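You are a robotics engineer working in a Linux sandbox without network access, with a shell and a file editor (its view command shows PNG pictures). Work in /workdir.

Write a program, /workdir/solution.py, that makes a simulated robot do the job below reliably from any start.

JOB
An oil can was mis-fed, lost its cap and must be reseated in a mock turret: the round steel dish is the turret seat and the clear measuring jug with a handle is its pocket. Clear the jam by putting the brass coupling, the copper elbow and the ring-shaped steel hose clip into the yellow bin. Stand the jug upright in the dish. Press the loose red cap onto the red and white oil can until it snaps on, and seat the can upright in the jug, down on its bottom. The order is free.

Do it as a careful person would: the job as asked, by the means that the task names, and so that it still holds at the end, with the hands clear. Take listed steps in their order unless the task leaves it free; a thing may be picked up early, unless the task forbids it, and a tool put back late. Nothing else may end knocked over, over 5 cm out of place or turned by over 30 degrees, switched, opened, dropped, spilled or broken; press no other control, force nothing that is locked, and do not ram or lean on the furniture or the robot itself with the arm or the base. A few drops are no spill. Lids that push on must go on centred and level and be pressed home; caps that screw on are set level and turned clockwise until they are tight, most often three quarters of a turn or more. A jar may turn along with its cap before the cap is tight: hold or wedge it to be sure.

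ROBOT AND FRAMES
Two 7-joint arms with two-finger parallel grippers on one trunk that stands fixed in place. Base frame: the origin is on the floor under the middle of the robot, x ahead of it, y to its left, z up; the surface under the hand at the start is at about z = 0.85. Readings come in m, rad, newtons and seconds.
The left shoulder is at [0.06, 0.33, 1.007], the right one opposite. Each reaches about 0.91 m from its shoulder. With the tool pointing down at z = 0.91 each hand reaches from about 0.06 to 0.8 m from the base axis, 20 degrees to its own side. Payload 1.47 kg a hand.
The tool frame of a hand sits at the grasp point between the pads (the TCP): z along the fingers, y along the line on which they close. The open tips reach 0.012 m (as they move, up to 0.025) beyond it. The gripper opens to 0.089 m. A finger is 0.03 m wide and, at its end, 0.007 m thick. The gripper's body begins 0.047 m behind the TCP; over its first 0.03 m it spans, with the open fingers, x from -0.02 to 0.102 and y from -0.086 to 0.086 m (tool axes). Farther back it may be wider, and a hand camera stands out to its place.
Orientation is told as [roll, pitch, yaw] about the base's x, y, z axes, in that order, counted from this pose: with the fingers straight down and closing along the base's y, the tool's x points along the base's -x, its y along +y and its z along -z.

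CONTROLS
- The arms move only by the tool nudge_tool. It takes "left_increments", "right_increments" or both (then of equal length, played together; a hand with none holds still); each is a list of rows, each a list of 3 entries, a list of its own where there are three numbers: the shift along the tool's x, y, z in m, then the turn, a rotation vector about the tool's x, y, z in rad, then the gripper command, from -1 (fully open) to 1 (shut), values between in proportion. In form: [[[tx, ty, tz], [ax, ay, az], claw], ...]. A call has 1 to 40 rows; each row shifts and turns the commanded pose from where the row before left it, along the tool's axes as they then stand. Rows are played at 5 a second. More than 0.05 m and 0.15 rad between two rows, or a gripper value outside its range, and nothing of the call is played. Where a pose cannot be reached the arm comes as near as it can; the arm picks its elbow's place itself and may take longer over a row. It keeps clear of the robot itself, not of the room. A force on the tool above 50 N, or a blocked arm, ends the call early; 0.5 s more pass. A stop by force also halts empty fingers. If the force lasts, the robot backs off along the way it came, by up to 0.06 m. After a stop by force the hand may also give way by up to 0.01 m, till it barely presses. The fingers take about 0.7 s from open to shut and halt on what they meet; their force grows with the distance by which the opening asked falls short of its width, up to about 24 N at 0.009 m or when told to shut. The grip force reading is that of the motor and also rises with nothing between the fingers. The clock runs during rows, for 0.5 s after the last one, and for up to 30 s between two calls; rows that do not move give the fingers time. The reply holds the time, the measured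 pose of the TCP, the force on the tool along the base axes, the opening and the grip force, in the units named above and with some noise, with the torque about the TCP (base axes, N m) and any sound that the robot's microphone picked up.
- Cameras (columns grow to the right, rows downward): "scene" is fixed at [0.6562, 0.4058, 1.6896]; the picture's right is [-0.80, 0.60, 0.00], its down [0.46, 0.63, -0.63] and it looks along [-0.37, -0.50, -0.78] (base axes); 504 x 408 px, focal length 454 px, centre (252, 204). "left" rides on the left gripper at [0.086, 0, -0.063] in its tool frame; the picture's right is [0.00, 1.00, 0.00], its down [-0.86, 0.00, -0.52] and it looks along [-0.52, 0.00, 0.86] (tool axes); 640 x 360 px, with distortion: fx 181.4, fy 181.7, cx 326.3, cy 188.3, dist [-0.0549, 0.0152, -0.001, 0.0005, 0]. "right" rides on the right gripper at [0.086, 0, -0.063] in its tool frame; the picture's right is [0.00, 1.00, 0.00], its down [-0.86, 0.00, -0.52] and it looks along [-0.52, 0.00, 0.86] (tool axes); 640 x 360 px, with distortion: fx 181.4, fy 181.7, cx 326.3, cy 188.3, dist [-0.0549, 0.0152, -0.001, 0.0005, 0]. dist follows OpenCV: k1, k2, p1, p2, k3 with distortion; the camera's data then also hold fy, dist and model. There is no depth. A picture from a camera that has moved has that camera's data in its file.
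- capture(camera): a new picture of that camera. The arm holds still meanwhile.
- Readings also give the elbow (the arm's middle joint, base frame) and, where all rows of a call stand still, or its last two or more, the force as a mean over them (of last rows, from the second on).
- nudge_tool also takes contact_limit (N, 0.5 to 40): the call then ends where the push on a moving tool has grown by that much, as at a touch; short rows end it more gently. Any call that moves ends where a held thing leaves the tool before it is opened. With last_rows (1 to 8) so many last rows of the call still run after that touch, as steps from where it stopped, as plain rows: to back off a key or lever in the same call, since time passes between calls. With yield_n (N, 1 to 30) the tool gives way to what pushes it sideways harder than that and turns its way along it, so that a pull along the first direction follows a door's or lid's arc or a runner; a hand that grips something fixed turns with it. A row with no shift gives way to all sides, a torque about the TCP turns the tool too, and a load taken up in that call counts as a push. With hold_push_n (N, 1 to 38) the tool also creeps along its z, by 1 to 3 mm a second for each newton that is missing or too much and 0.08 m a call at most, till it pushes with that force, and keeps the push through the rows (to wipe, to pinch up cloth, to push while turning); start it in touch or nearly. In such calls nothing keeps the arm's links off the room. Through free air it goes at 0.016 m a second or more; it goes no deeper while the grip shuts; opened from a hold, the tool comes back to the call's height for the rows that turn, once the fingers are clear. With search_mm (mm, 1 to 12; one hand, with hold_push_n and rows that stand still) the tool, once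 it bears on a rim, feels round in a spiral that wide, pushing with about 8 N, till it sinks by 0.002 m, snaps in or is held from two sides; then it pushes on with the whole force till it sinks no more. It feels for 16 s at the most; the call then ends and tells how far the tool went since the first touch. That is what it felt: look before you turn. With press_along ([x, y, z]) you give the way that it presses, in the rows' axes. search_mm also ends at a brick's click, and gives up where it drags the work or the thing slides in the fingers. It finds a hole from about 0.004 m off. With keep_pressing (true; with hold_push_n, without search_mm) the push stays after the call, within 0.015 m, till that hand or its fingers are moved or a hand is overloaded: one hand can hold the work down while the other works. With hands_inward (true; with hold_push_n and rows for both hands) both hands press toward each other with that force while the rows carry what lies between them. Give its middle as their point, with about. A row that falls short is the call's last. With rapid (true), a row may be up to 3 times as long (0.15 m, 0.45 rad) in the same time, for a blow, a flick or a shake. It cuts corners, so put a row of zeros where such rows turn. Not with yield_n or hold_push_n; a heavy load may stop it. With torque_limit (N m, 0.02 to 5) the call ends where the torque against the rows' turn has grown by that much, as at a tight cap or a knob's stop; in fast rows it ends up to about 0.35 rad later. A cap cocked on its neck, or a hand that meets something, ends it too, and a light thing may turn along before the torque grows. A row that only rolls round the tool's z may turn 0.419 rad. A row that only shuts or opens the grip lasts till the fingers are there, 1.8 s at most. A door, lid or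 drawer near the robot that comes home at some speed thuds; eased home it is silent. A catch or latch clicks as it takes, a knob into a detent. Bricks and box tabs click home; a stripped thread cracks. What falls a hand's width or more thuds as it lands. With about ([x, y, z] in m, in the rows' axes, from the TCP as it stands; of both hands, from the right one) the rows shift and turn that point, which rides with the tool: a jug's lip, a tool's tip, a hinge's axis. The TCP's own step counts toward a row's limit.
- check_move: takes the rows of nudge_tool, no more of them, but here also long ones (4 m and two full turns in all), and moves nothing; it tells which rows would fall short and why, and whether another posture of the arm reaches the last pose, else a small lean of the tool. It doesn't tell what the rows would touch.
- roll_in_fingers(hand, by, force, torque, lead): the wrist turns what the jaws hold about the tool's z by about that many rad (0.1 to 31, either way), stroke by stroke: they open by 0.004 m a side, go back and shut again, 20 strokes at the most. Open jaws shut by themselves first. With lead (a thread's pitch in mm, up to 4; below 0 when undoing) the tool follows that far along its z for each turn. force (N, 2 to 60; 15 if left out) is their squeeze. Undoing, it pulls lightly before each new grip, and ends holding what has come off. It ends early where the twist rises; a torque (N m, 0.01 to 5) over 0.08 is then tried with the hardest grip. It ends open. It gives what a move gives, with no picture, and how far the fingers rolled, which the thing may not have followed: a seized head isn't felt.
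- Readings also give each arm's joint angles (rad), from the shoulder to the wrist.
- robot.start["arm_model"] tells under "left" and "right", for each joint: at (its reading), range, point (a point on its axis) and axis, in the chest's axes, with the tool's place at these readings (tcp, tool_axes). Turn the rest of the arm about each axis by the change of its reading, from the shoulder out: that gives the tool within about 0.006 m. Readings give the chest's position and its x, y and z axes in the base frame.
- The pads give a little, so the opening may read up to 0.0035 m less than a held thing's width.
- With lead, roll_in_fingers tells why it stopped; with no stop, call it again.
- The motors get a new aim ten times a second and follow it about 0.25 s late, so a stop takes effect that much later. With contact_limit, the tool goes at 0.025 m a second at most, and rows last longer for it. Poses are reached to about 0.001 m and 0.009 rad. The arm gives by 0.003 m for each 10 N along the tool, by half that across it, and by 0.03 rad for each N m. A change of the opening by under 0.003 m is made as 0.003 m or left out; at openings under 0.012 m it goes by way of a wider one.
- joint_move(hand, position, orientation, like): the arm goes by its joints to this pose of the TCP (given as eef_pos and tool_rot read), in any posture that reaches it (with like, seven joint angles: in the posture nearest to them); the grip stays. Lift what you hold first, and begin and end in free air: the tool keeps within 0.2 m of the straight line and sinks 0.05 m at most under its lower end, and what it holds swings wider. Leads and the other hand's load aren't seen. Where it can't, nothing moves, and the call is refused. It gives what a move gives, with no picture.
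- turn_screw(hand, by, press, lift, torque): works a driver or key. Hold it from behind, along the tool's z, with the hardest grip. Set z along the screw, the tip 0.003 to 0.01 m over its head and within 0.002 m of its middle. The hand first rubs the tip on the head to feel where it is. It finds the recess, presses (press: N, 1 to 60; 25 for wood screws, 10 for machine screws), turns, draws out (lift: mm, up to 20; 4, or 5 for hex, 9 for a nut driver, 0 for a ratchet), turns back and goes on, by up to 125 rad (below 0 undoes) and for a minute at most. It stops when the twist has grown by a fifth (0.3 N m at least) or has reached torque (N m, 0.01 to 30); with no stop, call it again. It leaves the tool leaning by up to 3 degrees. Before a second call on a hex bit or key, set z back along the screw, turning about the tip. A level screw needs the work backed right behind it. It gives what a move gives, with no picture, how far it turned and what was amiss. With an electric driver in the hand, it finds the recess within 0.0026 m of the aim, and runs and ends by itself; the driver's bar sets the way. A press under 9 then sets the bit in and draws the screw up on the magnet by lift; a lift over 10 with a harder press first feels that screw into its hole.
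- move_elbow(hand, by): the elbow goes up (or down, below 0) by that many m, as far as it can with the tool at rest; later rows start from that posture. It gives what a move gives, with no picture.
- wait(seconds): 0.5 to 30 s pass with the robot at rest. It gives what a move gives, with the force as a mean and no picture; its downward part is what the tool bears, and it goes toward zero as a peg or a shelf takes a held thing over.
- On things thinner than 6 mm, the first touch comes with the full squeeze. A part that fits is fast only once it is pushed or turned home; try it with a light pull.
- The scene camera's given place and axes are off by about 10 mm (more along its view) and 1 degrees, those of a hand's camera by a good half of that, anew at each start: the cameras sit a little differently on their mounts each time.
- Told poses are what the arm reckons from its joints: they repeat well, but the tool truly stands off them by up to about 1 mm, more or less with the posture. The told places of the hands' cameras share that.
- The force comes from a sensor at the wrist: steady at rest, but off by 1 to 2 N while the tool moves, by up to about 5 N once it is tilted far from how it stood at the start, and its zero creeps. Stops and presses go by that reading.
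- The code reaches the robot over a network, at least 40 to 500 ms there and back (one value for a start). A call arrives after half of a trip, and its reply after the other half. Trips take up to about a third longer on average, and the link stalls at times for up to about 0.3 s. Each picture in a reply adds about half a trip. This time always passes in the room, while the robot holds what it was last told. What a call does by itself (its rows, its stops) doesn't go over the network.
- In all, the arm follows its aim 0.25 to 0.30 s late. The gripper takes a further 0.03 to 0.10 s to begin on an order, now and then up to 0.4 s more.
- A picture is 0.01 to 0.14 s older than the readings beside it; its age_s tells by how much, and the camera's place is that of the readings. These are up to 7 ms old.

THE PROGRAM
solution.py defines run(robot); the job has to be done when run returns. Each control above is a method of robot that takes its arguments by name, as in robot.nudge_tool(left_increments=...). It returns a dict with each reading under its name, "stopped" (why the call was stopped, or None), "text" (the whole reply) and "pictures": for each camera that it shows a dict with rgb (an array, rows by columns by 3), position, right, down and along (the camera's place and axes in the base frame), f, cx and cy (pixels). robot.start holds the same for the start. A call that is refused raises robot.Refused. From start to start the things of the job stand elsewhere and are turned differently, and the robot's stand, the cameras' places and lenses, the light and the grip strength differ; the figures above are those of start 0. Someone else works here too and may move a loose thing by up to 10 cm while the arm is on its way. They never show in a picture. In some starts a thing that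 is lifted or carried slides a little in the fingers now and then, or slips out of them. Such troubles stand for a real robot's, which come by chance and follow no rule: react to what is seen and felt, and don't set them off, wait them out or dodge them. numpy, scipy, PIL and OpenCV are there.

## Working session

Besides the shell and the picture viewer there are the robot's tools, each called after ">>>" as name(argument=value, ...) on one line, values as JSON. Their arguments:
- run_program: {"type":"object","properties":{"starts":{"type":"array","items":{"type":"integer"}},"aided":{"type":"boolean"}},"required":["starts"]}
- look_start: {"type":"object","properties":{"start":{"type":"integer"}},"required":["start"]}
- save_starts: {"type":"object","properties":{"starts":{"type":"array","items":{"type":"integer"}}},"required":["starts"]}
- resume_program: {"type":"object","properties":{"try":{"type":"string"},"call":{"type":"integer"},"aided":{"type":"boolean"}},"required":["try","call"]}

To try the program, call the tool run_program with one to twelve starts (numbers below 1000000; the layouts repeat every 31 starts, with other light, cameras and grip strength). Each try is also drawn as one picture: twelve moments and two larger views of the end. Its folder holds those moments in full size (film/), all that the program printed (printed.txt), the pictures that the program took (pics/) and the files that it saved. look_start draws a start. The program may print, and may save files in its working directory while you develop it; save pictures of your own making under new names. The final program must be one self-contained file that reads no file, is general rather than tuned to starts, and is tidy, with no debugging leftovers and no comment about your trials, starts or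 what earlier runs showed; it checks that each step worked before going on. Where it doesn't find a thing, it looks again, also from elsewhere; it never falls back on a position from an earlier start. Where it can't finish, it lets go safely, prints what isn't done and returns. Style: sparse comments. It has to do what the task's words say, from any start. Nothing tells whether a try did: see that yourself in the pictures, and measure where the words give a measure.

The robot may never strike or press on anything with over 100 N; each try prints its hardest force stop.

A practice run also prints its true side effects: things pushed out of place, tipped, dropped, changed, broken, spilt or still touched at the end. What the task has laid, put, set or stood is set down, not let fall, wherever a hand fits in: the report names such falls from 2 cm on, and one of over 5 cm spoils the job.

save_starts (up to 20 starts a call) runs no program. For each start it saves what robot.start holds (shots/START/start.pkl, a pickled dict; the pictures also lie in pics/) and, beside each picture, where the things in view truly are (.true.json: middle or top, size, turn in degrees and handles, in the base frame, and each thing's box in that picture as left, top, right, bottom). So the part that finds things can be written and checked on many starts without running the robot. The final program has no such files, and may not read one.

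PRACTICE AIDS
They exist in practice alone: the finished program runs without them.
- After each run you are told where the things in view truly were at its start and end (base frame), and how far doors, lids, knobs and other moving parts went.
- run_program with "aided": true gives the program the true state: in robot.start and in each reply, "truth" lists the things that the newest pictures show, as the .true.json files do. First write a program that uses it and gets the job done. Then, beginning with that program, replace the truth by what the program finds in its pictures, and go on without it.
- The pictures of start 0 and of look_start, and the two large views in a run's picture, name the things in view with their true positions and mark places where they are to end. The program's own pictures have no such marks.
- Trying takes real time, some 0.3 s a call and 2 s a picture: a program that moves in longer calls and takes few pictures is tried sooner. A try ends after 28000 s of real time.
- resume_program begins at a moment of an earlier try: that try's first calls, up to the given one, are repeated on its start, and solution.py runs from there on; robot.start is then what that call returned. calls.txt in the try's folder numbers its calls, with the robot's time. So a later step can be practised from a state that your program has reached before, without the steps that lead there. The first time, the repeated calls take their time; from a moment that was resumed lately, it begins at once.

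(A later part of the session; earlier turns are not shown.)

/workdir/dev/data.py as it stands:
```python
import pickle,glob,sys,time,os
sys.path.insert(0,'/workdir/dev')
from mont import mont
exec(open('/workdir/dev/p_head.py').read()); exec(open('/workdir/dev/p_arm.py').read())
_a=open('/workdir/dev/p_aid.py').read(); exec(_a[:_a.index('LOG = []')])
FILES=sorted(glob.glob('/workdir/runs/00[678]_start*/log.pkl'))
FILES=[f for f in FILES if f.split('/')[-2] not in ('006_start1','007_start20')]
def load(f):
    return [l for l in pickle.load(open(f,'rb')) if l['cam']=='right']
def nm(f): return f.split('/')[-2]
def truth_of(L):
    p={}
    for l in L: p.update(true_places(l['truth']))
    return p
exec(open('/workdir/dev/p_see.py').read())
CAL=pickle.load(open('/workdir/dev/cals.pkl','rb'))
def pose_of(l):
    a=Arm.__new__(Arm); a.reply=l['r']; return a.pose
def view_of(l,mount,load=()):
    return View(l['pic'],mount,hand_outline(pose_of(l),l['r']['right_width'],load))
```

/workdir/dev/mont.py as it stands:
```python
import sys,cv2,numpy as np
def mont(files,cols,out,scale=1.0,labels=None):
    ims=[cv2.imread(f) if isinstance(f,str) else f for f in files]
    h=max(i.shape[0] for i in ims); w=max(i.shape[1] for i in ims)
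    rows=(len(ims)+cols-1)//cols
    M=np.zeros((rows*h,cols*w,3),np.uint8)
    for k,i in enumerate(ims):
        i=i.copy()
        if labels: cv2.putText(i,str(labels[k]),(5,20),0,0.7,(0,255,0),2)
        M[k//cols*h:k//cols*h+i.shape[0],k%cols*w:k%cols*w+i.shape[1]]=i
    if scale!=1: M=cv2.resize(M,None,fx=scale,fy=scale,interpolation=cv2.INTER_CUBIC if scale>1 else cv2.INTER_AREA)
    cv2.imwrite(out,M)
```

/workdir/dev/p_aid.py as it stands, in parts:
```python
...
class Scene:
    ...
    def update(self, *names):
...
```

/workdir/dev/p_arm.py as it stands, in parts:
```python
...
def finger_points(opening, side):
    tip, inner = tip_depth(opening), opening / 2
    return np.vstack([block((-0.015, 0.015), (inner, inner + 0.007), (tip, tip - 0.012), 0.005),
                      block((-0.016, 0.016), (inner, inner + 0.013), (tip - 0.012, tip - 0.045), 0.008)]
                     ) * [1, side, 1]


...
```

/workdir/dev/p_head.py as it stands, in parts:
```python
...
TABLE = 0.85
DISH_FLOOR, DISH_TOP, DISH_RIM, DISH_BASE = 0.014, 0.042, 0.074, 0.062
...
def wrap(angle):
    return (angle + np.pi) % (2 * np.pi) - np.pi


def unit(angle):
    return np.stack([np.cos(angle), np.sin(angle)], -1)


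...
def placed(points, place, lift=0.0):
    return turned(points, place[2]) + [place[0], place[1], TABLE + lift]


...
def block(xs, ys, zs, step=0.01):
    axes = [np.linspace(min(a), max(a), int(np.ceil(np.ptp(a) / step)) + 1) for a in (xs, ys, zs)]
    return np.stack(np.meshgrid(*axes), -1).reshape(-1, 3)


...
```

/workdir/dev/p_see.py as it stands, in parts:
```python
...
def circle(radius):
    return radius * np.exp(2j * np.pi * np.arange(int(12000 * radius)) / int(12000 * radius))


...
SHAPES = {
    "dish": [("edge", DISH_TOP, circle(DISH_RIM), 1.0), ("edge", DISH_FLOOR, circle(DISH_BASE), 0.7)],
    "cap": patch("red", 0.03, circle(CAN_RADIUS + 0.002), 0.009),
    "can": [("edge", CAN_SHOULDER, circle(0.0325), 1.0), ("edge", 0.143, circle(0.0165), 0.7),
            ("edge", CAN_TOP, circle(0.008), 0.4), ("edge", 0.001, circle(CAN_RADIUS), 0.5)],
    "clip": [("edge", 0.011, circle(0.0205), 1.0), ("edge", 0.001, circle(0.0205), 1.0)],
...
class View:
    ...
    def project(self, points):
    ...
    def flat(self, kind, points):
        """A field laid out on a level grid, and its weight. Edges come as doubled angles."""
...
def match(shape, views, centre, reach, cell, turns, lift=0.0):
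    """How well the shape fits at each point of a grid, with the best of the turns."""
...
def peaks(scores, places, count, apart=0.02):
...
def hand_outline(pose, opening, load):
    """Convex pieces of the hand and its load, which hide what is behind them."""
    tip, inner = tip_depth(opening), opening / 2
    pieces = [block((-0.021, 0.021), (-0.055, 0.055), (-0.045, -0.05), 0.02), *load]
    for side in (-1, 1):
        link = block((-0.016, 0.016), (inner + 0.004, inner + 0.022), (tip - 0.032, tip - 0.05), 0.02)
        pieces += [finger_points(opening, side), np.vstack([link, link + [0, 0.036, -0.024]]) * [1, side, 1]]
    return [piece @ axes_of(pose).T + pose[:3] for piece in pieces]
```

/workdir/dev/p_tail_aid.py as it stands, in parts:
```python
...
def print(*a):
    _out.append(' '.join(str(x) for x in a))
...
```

View /workdir/dev/m1.png

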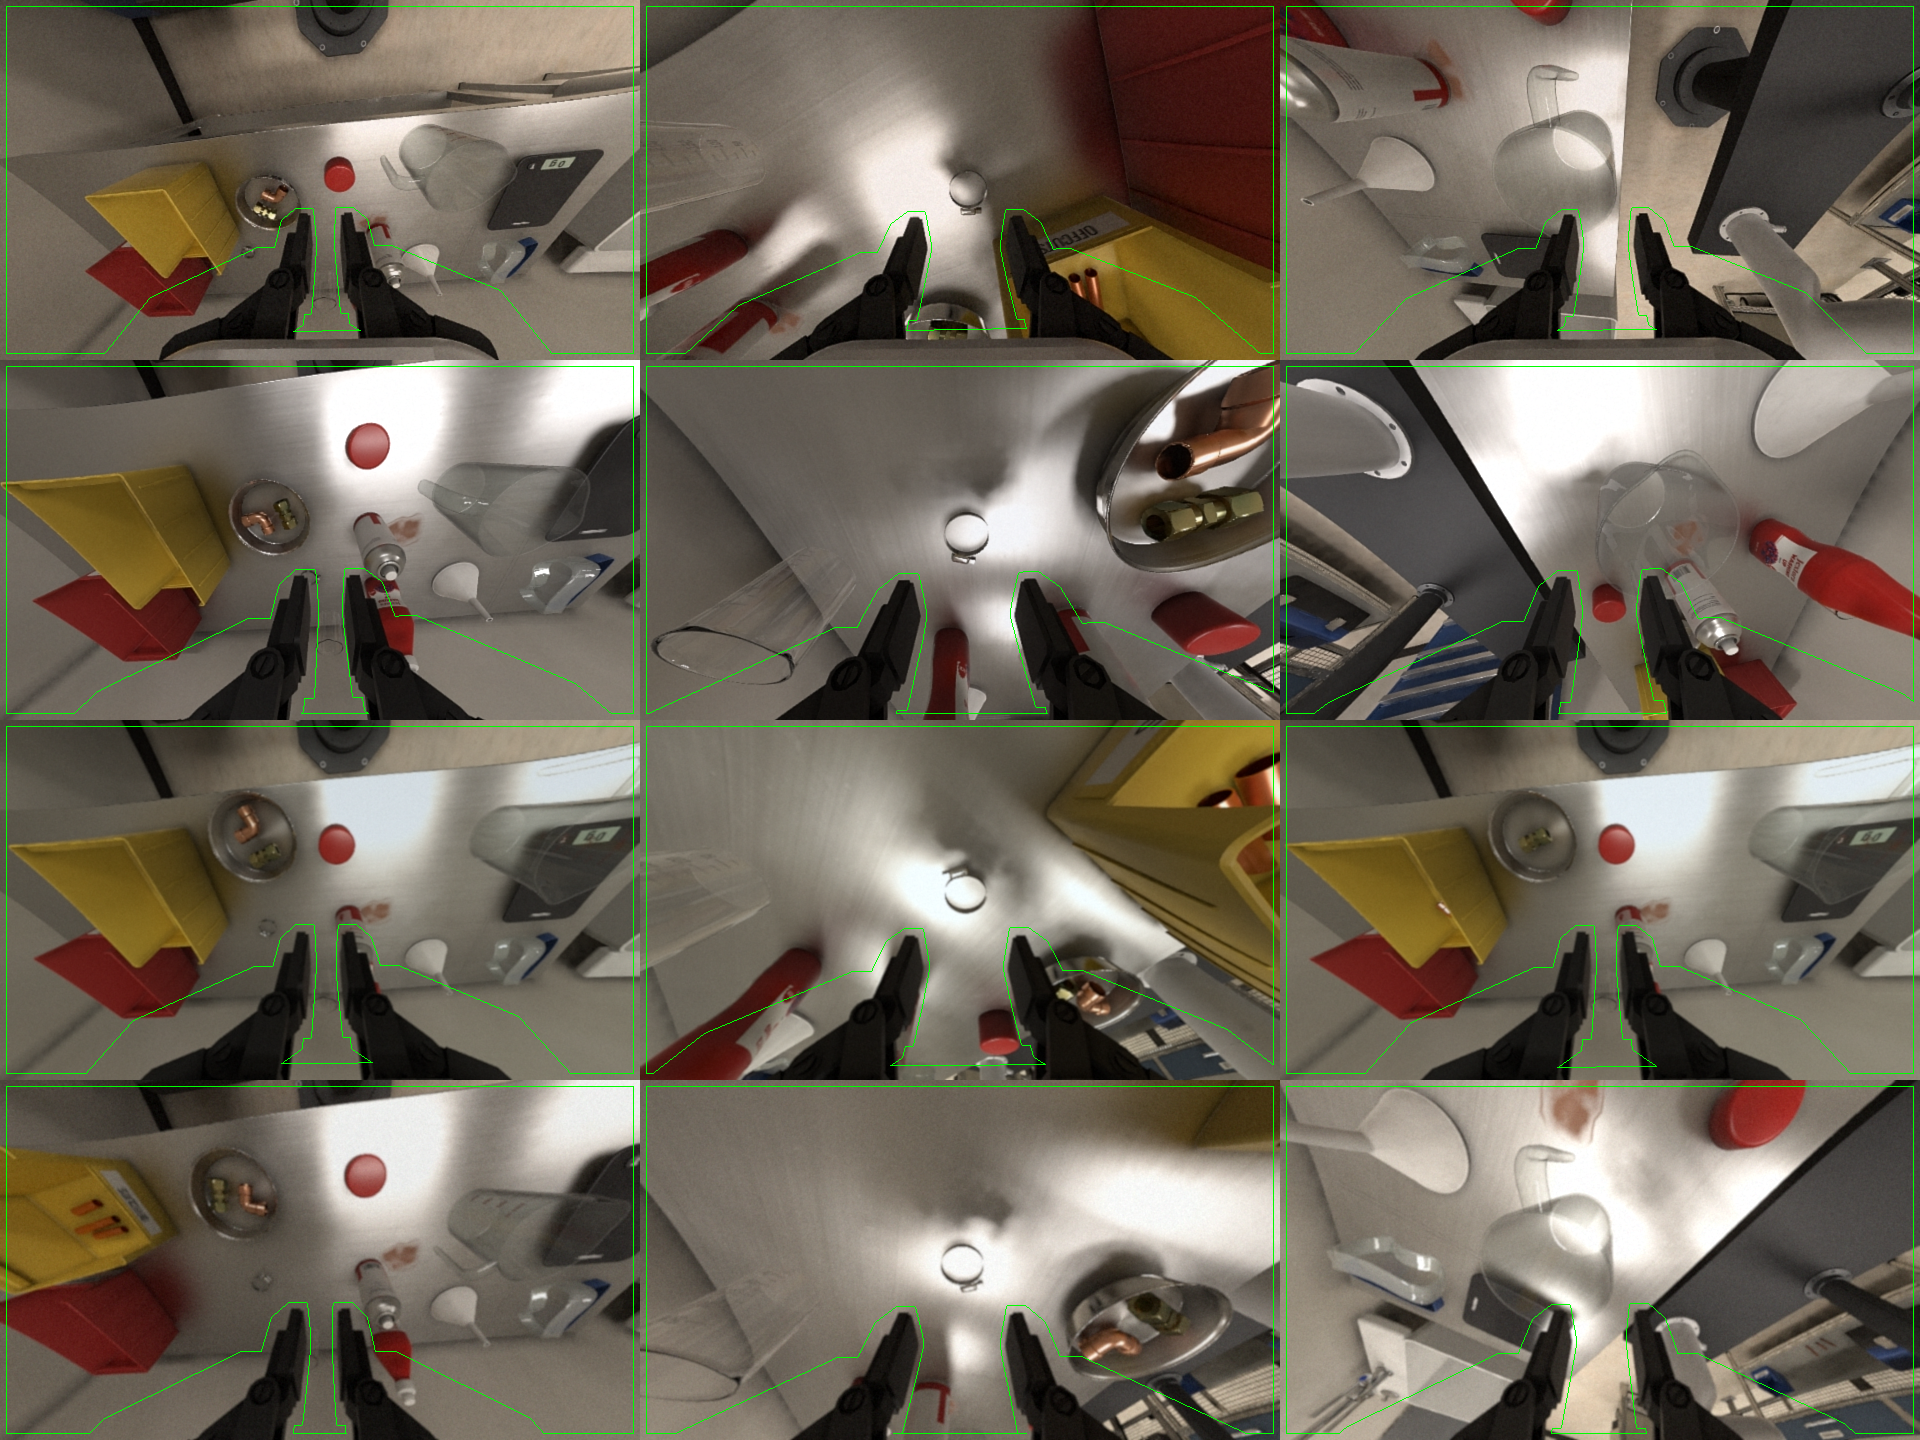

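```bash
cd /workdir/dev; python3 - <<'EOF'
s=open('p_see.py').read()
s=s.replace("link = block((-0.016, 0.016), (inner + 0.004, inner + 0.022), (tip - 0.032, tip - 0.05), 0.02)","link = block((-0.014, 0.014), (inner + 0.002, inner + 0.011), (tip - 0.042, tip - 0.06), 0.02)")
s=s.replace("link + [0, 0.036, -0.024]","link + [0, 0.03, -0.033]")
s=s.replace("pieces += [finger_points(opening, side), ","pieces += [block((-0.015, 0.015), (side * inner, side * (inner + 0.008)), (tip, tip - 0.06), 0.03),\n                   ")
open('p_see.py','w').write(s)
EOF
cat > t2.py <<'EOF'
from data import *
names=sys.argv[1].split(',')
TURNS={'bin':np.radians(np.arange(0,360,6)),'elbow':np.radians(np.arange(0,360,15)),'coupling':np.radians(np.arange(0,180,15))}
for f in FILES:
    L=load(f); V=[view_of(l,CAL[nm(f)]) for l in L[:6]]; T=truth_of(L[::-1]); T.update(truth_of(L[:6])); out=[]; t=time.time()
    for n in names:
        lift=DISH_FLOOR if n in('elbow','coupling') else 0
        s,P=match(SHAPES[n],V,(0.53,-0.17),(0.32,0.55),0.004 if n=='bin' else 0.002,TURNS.get(n,[0]),lift)
        pk=peaks(s,P,2,0.04)
        if n not in T: out.append('%s ? %s %.2f/%.2f'%(n,np.round(pk[0][1][:2],2),pk[0][0],pk[1][0])); continue
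        e=pk[0][1]-T[n]; 
        out.append('%s %4d%4d%s %.2f/%.2f%s'%(n[:4],e[0]*1000,e[1]*1000,'%4d'%np.degrees(wrap(e[2]*(2 if n=='coupling' else 1))) if n in TURNS else '',pk[0][0],pk[1][0],'!!' if np.hypot(*e[:2])>0.01 else '  '))
    print(nm(f)[4:].ljust(7),*out,'%.1fs'%(time.time()-t),flush=True)
EOF
(python3 t2.py dish,cap,can,clip,jug,beaker > o1.txt &) ; python3 t2.py bin,elbow,coupling; cat o1.txt
```

```text
start0  bin   -1   0   0 0.58/0.35   elbo    0   0   0 0.50/0.17   coup   -1   0   2 0.45/0.16   0.8s
start14 bin    0  -2   0 0.48/0.29   elbo    0  -5  -6 0.47/0.20   coup    0  -4 -13 0.34/0.20   0.7s
start2  bin   -1   0   0 0.62/0.34   elbo   -1   1   0 0.37/0.20   coup    0   1  -2 0.45/0.19   0.7s
start1  bin    0  -1   1 0.47/0.33   elbo    0  -1   0 0.45/0.26   coup   -1  -1   0 0.38/0.19   0.7s
start10 bin    0   0   2 0.54/0.39   elbo    0  -1   1 0.48/0.23   coup    0  -1   1 0.44/0.15   0.7s
start12 bin    1   0   2 0.38/0.21   elbo    0   0  -2 0.50/0.20   coup    0  -1  -3 0.45/0.19   0.7s
start3  bin   -1  -2   0 0.54/0.42   elbo    0  -1   1 0.44/0.21   coup    1   1   3 0.39/0.15   0.7s
start4  bin    0   0   0 0.53/0.34   elbo    0  -1   4 0.50/0.21   coup    1  -1   8 0.47/0.18   0.7s
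start6  bin    2  -3-179 0.53/0.41   elbo    2   2  -4 0.43/0.25   coup    2   0  -9 0.41/0.17   0.7s
start8  bin   -3 -12 176 0.40/0.30!! elbo    1  -1   0 0.50/0.26   coup    1  -1   2 0.54/0.15   0.7s
start20 bin    0  -1  -1 0.50/0.30   elbo    1  -1   0 0.50/0.25   coup    0  -3   1 0.45/0.16   0.7s
start38 bin    0   0   0 0.56/0.38   elbo    2   0  -4 0.41/0.20   coup    1  -2  -9 0.36/0.17   0.7s
start39 bin   -3 -12 176 0.39/0.29!! elbo    1  -1   0 0.49/0.22   coup    1  -1   2 0.53/0.14   0.7s
start40 bin   -1   0   0 0.59/0.38   elbo    3   1  -8 0.45/0.24   coup    0   0  13 0.42/0.16   0.7s
start42 bin   -1  -2   0 0.64/0.36   elbo    0  -3   0 0.45/0.20   coup    1  -1  -2 0.46/0.18   0.7s
start44 bin   -1   1   0 0.60/0.36   elbo    0   0   0 0.46/0.20   coup    0   0  -2 0.44/0.19   0.7s
start46 bin    1  -2-177 0.51/0.41   elbo    2   0   2 0.46/0.20   coup   -1   0   3 0.44/0.16   0.7s
start47 bin   -1   0   0 0.54/0.35   elbo    0   0  -2 0.47/0.19   coup   -1   1  -4 0.44/0.17   0.7s
start48 bin    0   0   0 0.54/0.37   elbo    3  -4   9 0.47/0.22   coup   -1  -1 -11 0.42/0.17   0.7s
start49 bin    2   1   0 0.53/0.34   elbo    1  -1   4 0.54/0.21   coup    1  -2   8 0.42/0.18   0.7s
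start0  dish   -1   0 0.90/0.27   cap    0   1 0.70/0.28   can    0   0 0.53/0.22   clip   11 292 0.66/0.65!! jug   -1   1 0.73/0.34   beak    2   0 0.67/0.39   1.6s
start14 dish    1  -1 0.96/0.26   cap    0  -4 0.79/0.34   can    0  -3 0.28/0.21   clip   69 735 0.43/0.40!! jug    0   1 0.60/0.26   beak -188 166 0.31/0.30!! 1.5s
start2  dish    0   0 0.87/0.34   cap    0   2 0.68/0.29   can   -1   0 0.54/0.31   clip   33 330 0.76/0.53!! jug    0   0 0.70/0.26   beak    4   2 0.66/0.41   1.5s
start1  dish    1  -1 0.88/0.24   cap   -3   0 0.73/0.35   can    0   0 0.64/0.29   clip    0  -2 0.58/0.57   jug    0   0 0.63/0.24   beak    2   2 0.48/0.37   1.5s
start10 dish    0  -1 0.94/0.30   cap   -1  -2 0.66/0.33   can    0   0 0.70/0.25   clip  -54 518 0.57/0.51!! jug    0   0 0.74/0.25   beak    6   1 0.72/0.41   1.5s
start12 dish   -1   0 1.01/0.32   cap    2  -2 0.77/0.30   can   -3   0 0.29/0.20   clip  157 267 0.52/0.51!! jug   -2   0 0.58/0.25   beak    4   0 0.50/0.37   1.5s
start3  dish    0   0 1.02/0.24   cap   -2   1 0.69/0.26   can   -2   0 0.55/0.21   clip -110 235 0.59/0.56!! jug   -1   0 0.68/0.34   beak    1   0 0.50/0.36   1.5s
start4  dish   -1  -1 0.97/0.30   cap    2   0 0.74/0.29   can    0   0 0.51/0.20   clip    1 260 0.57/0.52!! jug   -1   1 0.67/0.24   beak    3   0 0.53/0.33   1.4s
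start6  dish    0   1 0.91/0.29   cap   -2   3 0.69/0.28   can    1   2 0.58/0.25   clip   -2 464 0.82/0.54!! jug   -2   1 0.72/0.33   beak    4   3 0.61/0.38   1.5s
start8  dish    1  -1 1.02/0.26   cap    0   1 0.71/0.25   can    0   0 0.46/0.22   clip  -60 445 0.57/0.48!! jug    0   0 0.61/0.30   beak    4   0 0.61/0.36   1.4s
start20 dish    0   0 0.99/0.27   cap    2   1 0.70/0.36   can    1  -1 0.51/0.22   clip   76 406 0.63/0.43!! jug   -1   0 0.59/0.28   beak -155  -6 0.47/0.45!! 1.4s
start38 dish   -1   0 0.97/0.31   cap    0   0 0.77/0.26   can    1  -1 0.46/0.21   clip  -20 277 0.58/0.57!! jug    2  -2 0.65/0.26   beak -211  76 0.39/0.39!! 1.4s
```

```bash
cd /workdir/dev; cat > t3.py <<'EOF'
from data import *
R=np.arange(0.003,0.085,0.0005); Z=np.arange(-0.01,0.175,0.001); A=np.linspace(0,2*np.pi,48,endpoint=False)
acc={}
for f in FILES:
    L=load(f); T=truth_of(L[::-1]); T.update(truth_of(L[:6]))
    for n in ('can','jug','beaker','dish','clip'):
        if n not in T: continue
        first=[l for l in L if l['tag']==n][:1] if n in('clip','jug','can') else [l for l in L if l['tag']=='elbow'][:1] if n=='dish' else []
        for l in L[:6]+first*3:
            v=view_of(l,CAL[nm(f)])
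            d=unit(A); P=np.stack(np.broadcast_arrays(T[n][0]+R[None,:,None]*d[:,0],T[n][1]+R[None,:,None]*d[:,1],TABLE+Z[:,None,None]),-1).astype(np.float32).reshape(len(Z),-1,3)
            tan=np.tile(np.column_stack([-d[:,1],d[:,0],0*A]),(len(R),1)).astype(np.float32)
            px=v.project(P); t=v.project(P+tan*np.float32(0.001))-px; t/=np.linalg.norm(t,axis=-1,keepdims=True)+1e-9
            g=cv2.remap(v.fields['edge'],px,None,cv2.INTER_LINEAR); w=cv2.remap(v.clear,px,None,cv2.INTER_NEAREST)
            rays=P-v.position; w=w*rays[...,2]**2/(rays**2).sum(-1)
            s=((g**2).sum(-1)-2*(g*t).sum(-1)**2)*w
            a=acc.setdefault(n,[0,0]); a[0]=a[0]+s.reshape(len(Z),len(R),-1).sum(-1); a[1]=a[1]+w.reshape(len(Z),len(R),-1).sum(-1)
ims=[]
for n,(s,w) in acc.items():
    m=s/w; im=cv2.applyColorMap(np.clip(m[::-1]*220,0,255).astype(np.uint8),cv2.COLORMAP_INFERNO); ims.append(cv2.resize(im,None,fx=2.3,fy=4.6))
    mx=cv2.dilate(m.astype(np.float32),np.ones((5,5)))
    print(n,sorted([(round(float(m[i,j]),2),'r%.1f z%.0f'%(R[j]*1000,Z[i]*1000)) for i,j in zip(*np.where((m.astype(np.float32)==mx)&(m>0.3)))])[::-1][:9])
mont(ims,5,'m1.png',labels=list(acc))
EOF
time python3 t3.py
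```

```text
can [(1.59, 'r32.0 z126'), (1.36, 'r8.0 z160'), (0.92, 'r13.0 z150'), (0.67, 'r25.0 z144'), (0.56, 'r33.5 z3'), (0.5, 'r33.5 z96'), (0.45, 'r15.5 z166'), (0.43, 'r33.5 z61'), (0.42, 'r8.0 z146')]
jug [(1.64, 'r49.5 z1'), (0.76, 'r59.5 z146'), (0.38, 'r56.0 z70'), (0.36, 'r59.0 z119'), (0.36, 'r58.5 z110'), (0.36, 'r57.5 z91'), (0.34, 'r30.0 z39'), (0.34, 'r26.0 z46'), (0.32, 'r53.5 z126')]
beaker [(0.85, 'r34.5 z97'), (0.35, 'r33.0 z3')]
dish [(1.46, 'r63.5 z13'), (1.34, 'r74.5 z42'), (1.0, 'r73.0 z35'), (1.0, 'r71.5 z37'), (0.55, 'r73.0 z-3'), (0.47, 'r63.0 z54'), (0.43, 'r62.5 z49'), (0.42, 'r60.0 z52'), (0.34, 'r55.0 z63')]
clip [(0.91, 'r21.0 z9'), (0.78, 'r23.0 z4'), (0.65, 'r21.0 z-3'), (0.65, 'r18.5 z3')]
real	3m45.564s
user	3m41.446s
sys	0m5.064s
```

View /workdir/dev/m1.png

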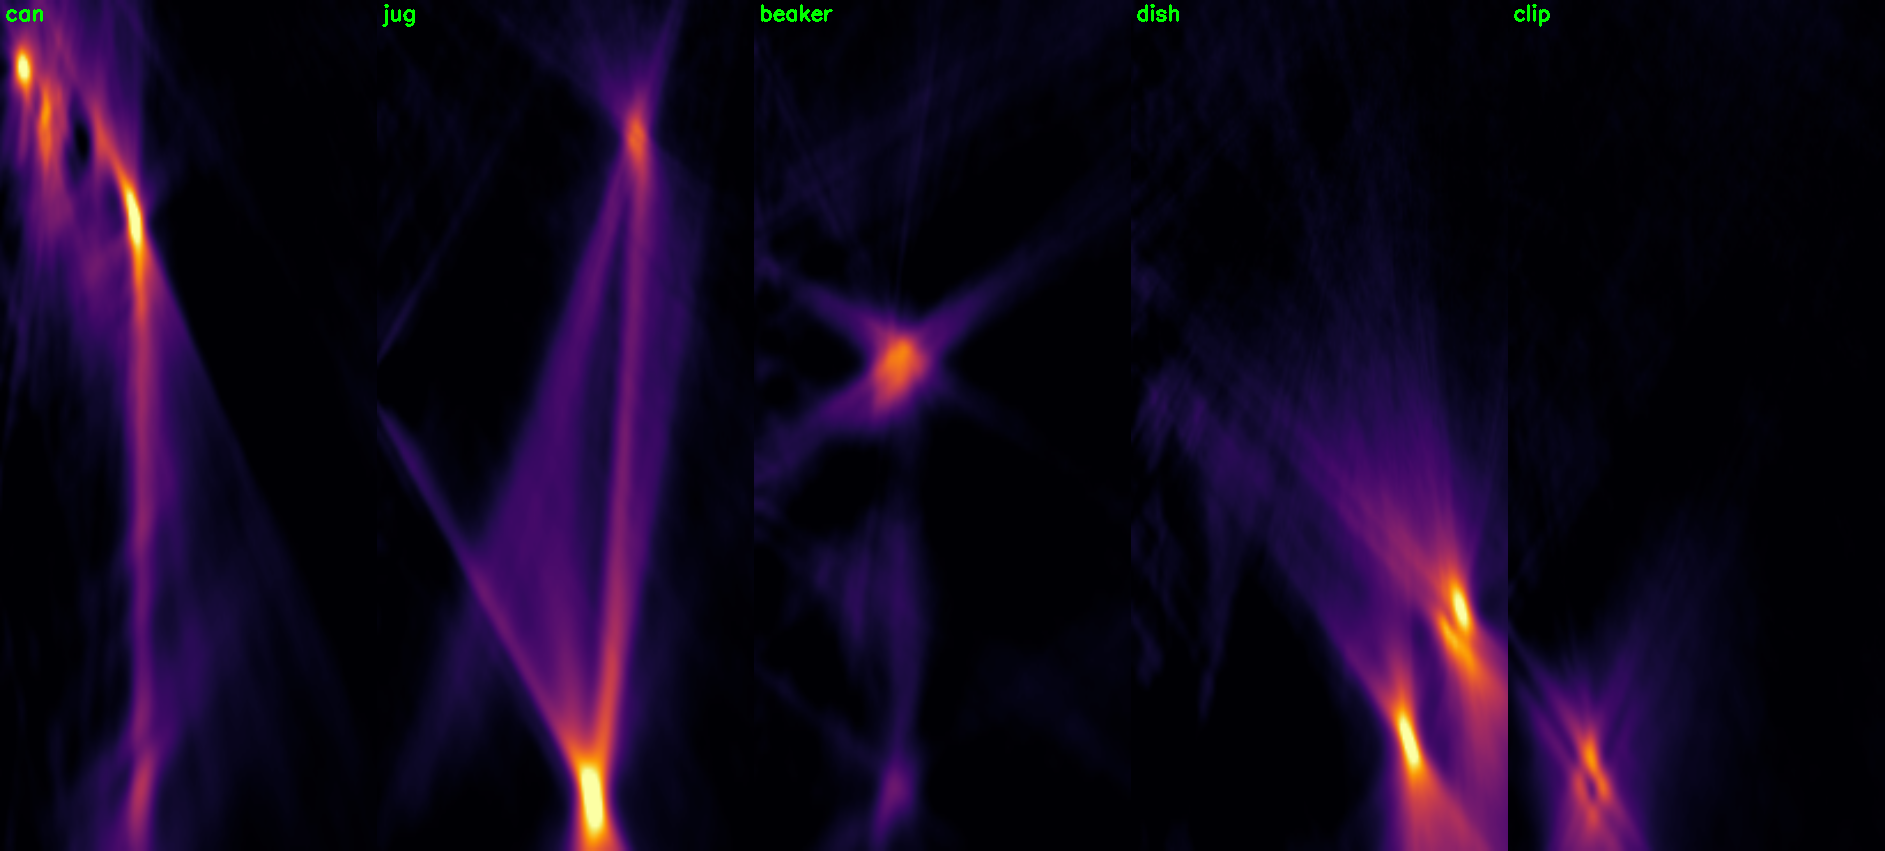

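```bash
cd /workdir/dev; cat > t4.py <<'EOF'
from data import *
n=sys.argv[1]; zs=eval(sys.argv[2]); hx,hy,res=eval(sys.argv[3]); kind=sys.argv[4]; which=sys.argv[5]
xs=np.arange(-hx,hx,res); ys=np.arange(-hy,hy,res)
acc={z:[0,0] for z in zs}
for f in FILES:
    L=load(f); T=truth_of(L[::-1]); T.update(truth_of(L[:6]))
    ls=(L[:6] if 's' in which else [])+([l for l in L if l['tag']==n][:1] if 'h' in which else [])
    lift=DISH_FLOOR if n in ('elbow','coupling') else 0
    for l in ls:
        v=view_of(l,CAL[nm(f)])
        for z in zs:
            P=placed(np.stack(np.broadcast_arrays(xs[:,None],ys,z+lift),-1),T[n]).astype(np.float32)
            a,w=v.flat(kind,P); acc[z][0]=acc[z][0]+a; acc[z][1]=acc[z][1]+w
ims=[]
for z in zs:
    m=(acc[z][0]/(acc[z][1]+1e-3)).T[::-1]
    if kind=='edge':
        im=cv2.cvtColor(np.stack([np.angle(m)%(2*np.pi)*180/np.pi,0*m.real+0.6,np.clip(abs(m)*float(sys.argv[6]),0,1)],-1).astype(np.float32),cv2.COLOR_HSV2BGR)*255
    else: im=np.repeat((m*127+127)[...,None],3,-1)
    k=600/im.shape[1]; im=cv2.resize(im.astype(np.uint8),None,fx=k,fy=k,interpolation=cv2.INTER_LINEAR)
    g=0.02 if hx>0.06 else 0.01
    for x in np.arange(-0.2,0.2,g):
        for y in np.arange(-0.2,0.2,g): cv2.circle(im,(int((x+hx+res/2)/res*k),int((hy-y-res/2)/res*k)),2 if abs(x)<1e-6 or abs(y)<1e-6 else 1,(0,255,0),-1)
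    ims.append(im)
mont(ims,3,'m1.png',labels=zs)
EOF
time python3 t4.py jug "[0.03,0.06,0.09,0.11,0.125,0.132,0.138,0.142,0.146]" "0.12,0.08,0.001" edge sh 1.6
```

```text
real	0m18.354s
user	0m18.229s
sys	0m0.253s
```

View /workdir/dev/m1.png

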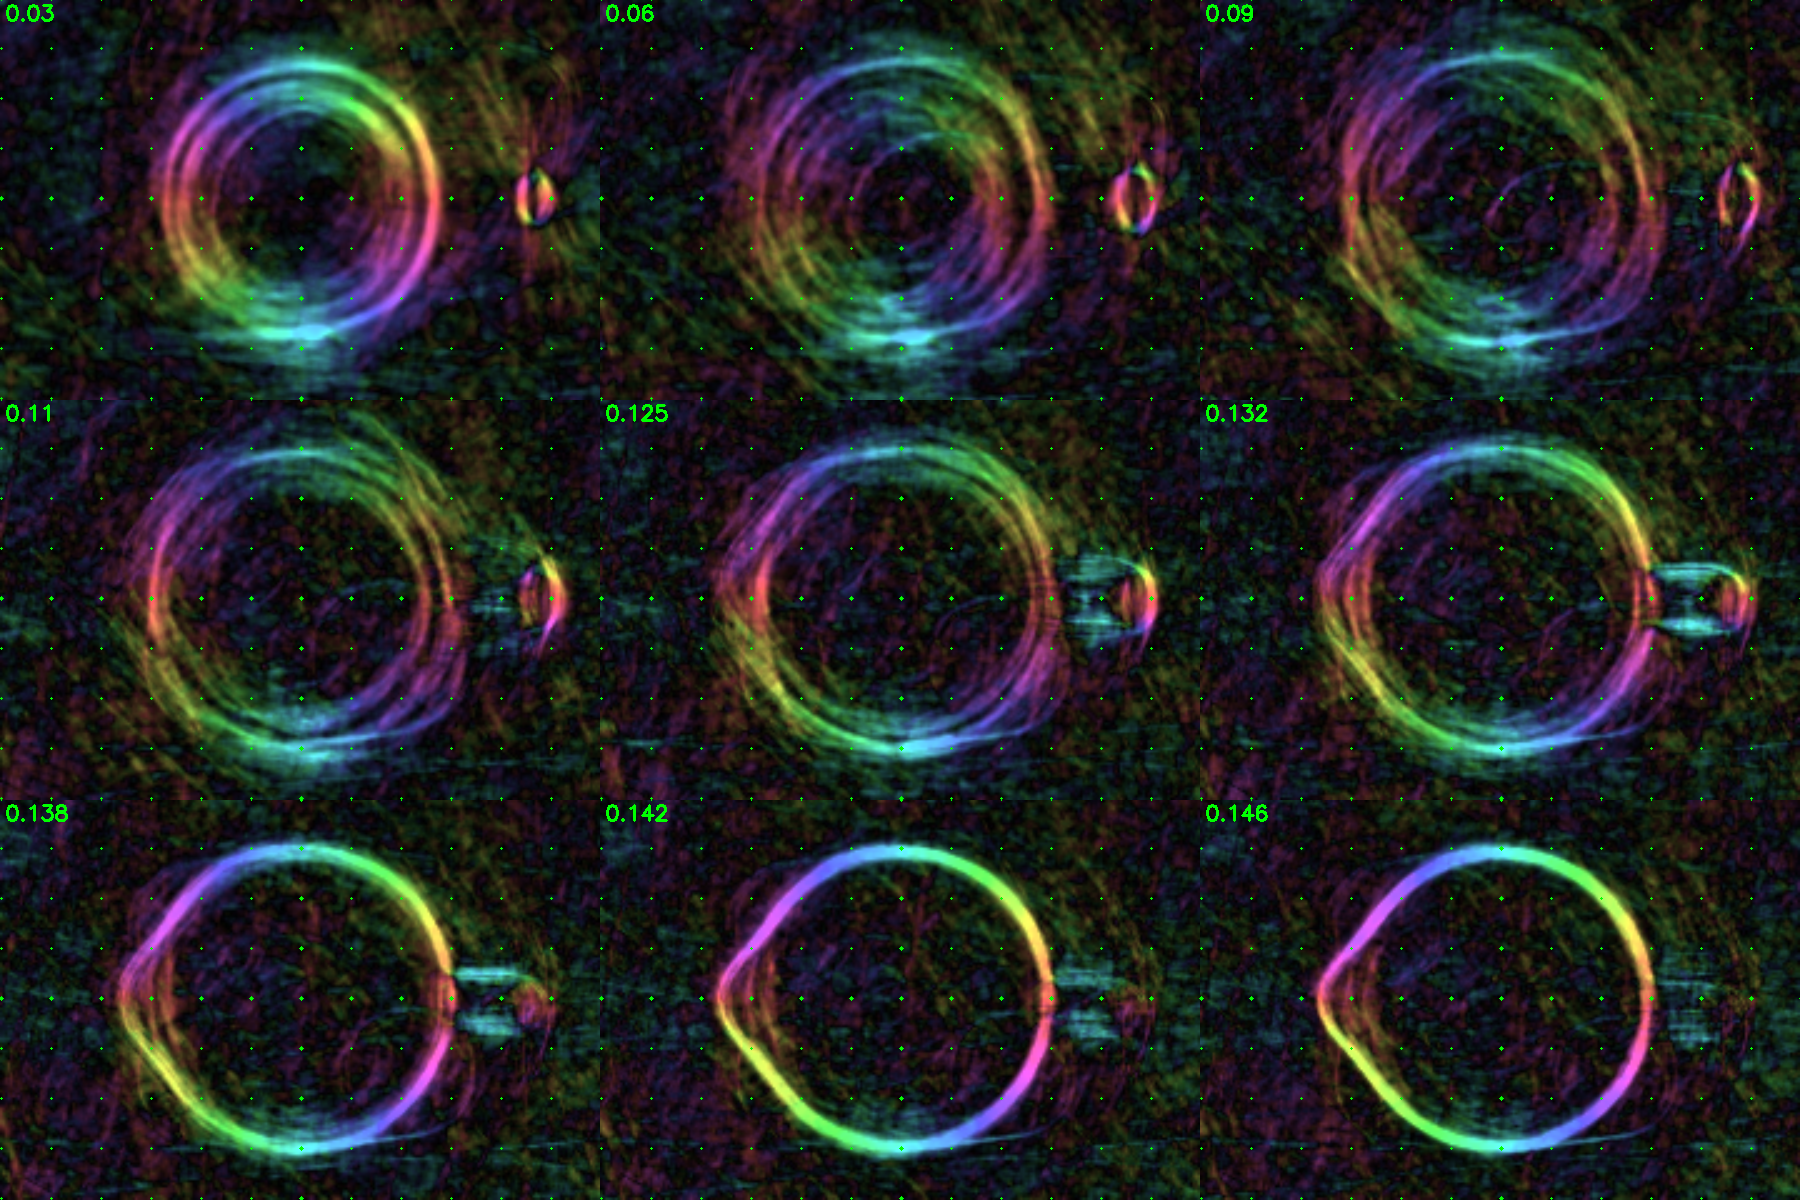

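```bash
cd /workdir/dev; python3 t4.py bin "[0.002,0.03,0.062,0.09,0.118,0.125]" "0.14,0.1,0.001" edge sh 1.3; cp m1.png a.png; python3 t4.py bin "[0.002,0.062,0.123]" "0.14,0.1,0.001" yellow s; cp m1.png b.png; python3 t4.py clip "[0.001,0.006,0.011]" "0.042,0.034,0.0005" edge h 1.0; cp m1.png c.png; python3 -c "
import cv2,numpy as np
cv2.imwrite('m1.png',np.vstack([cv2.imread(x+'.png') for x in 'abc']))"
```

```text
(no output)
```

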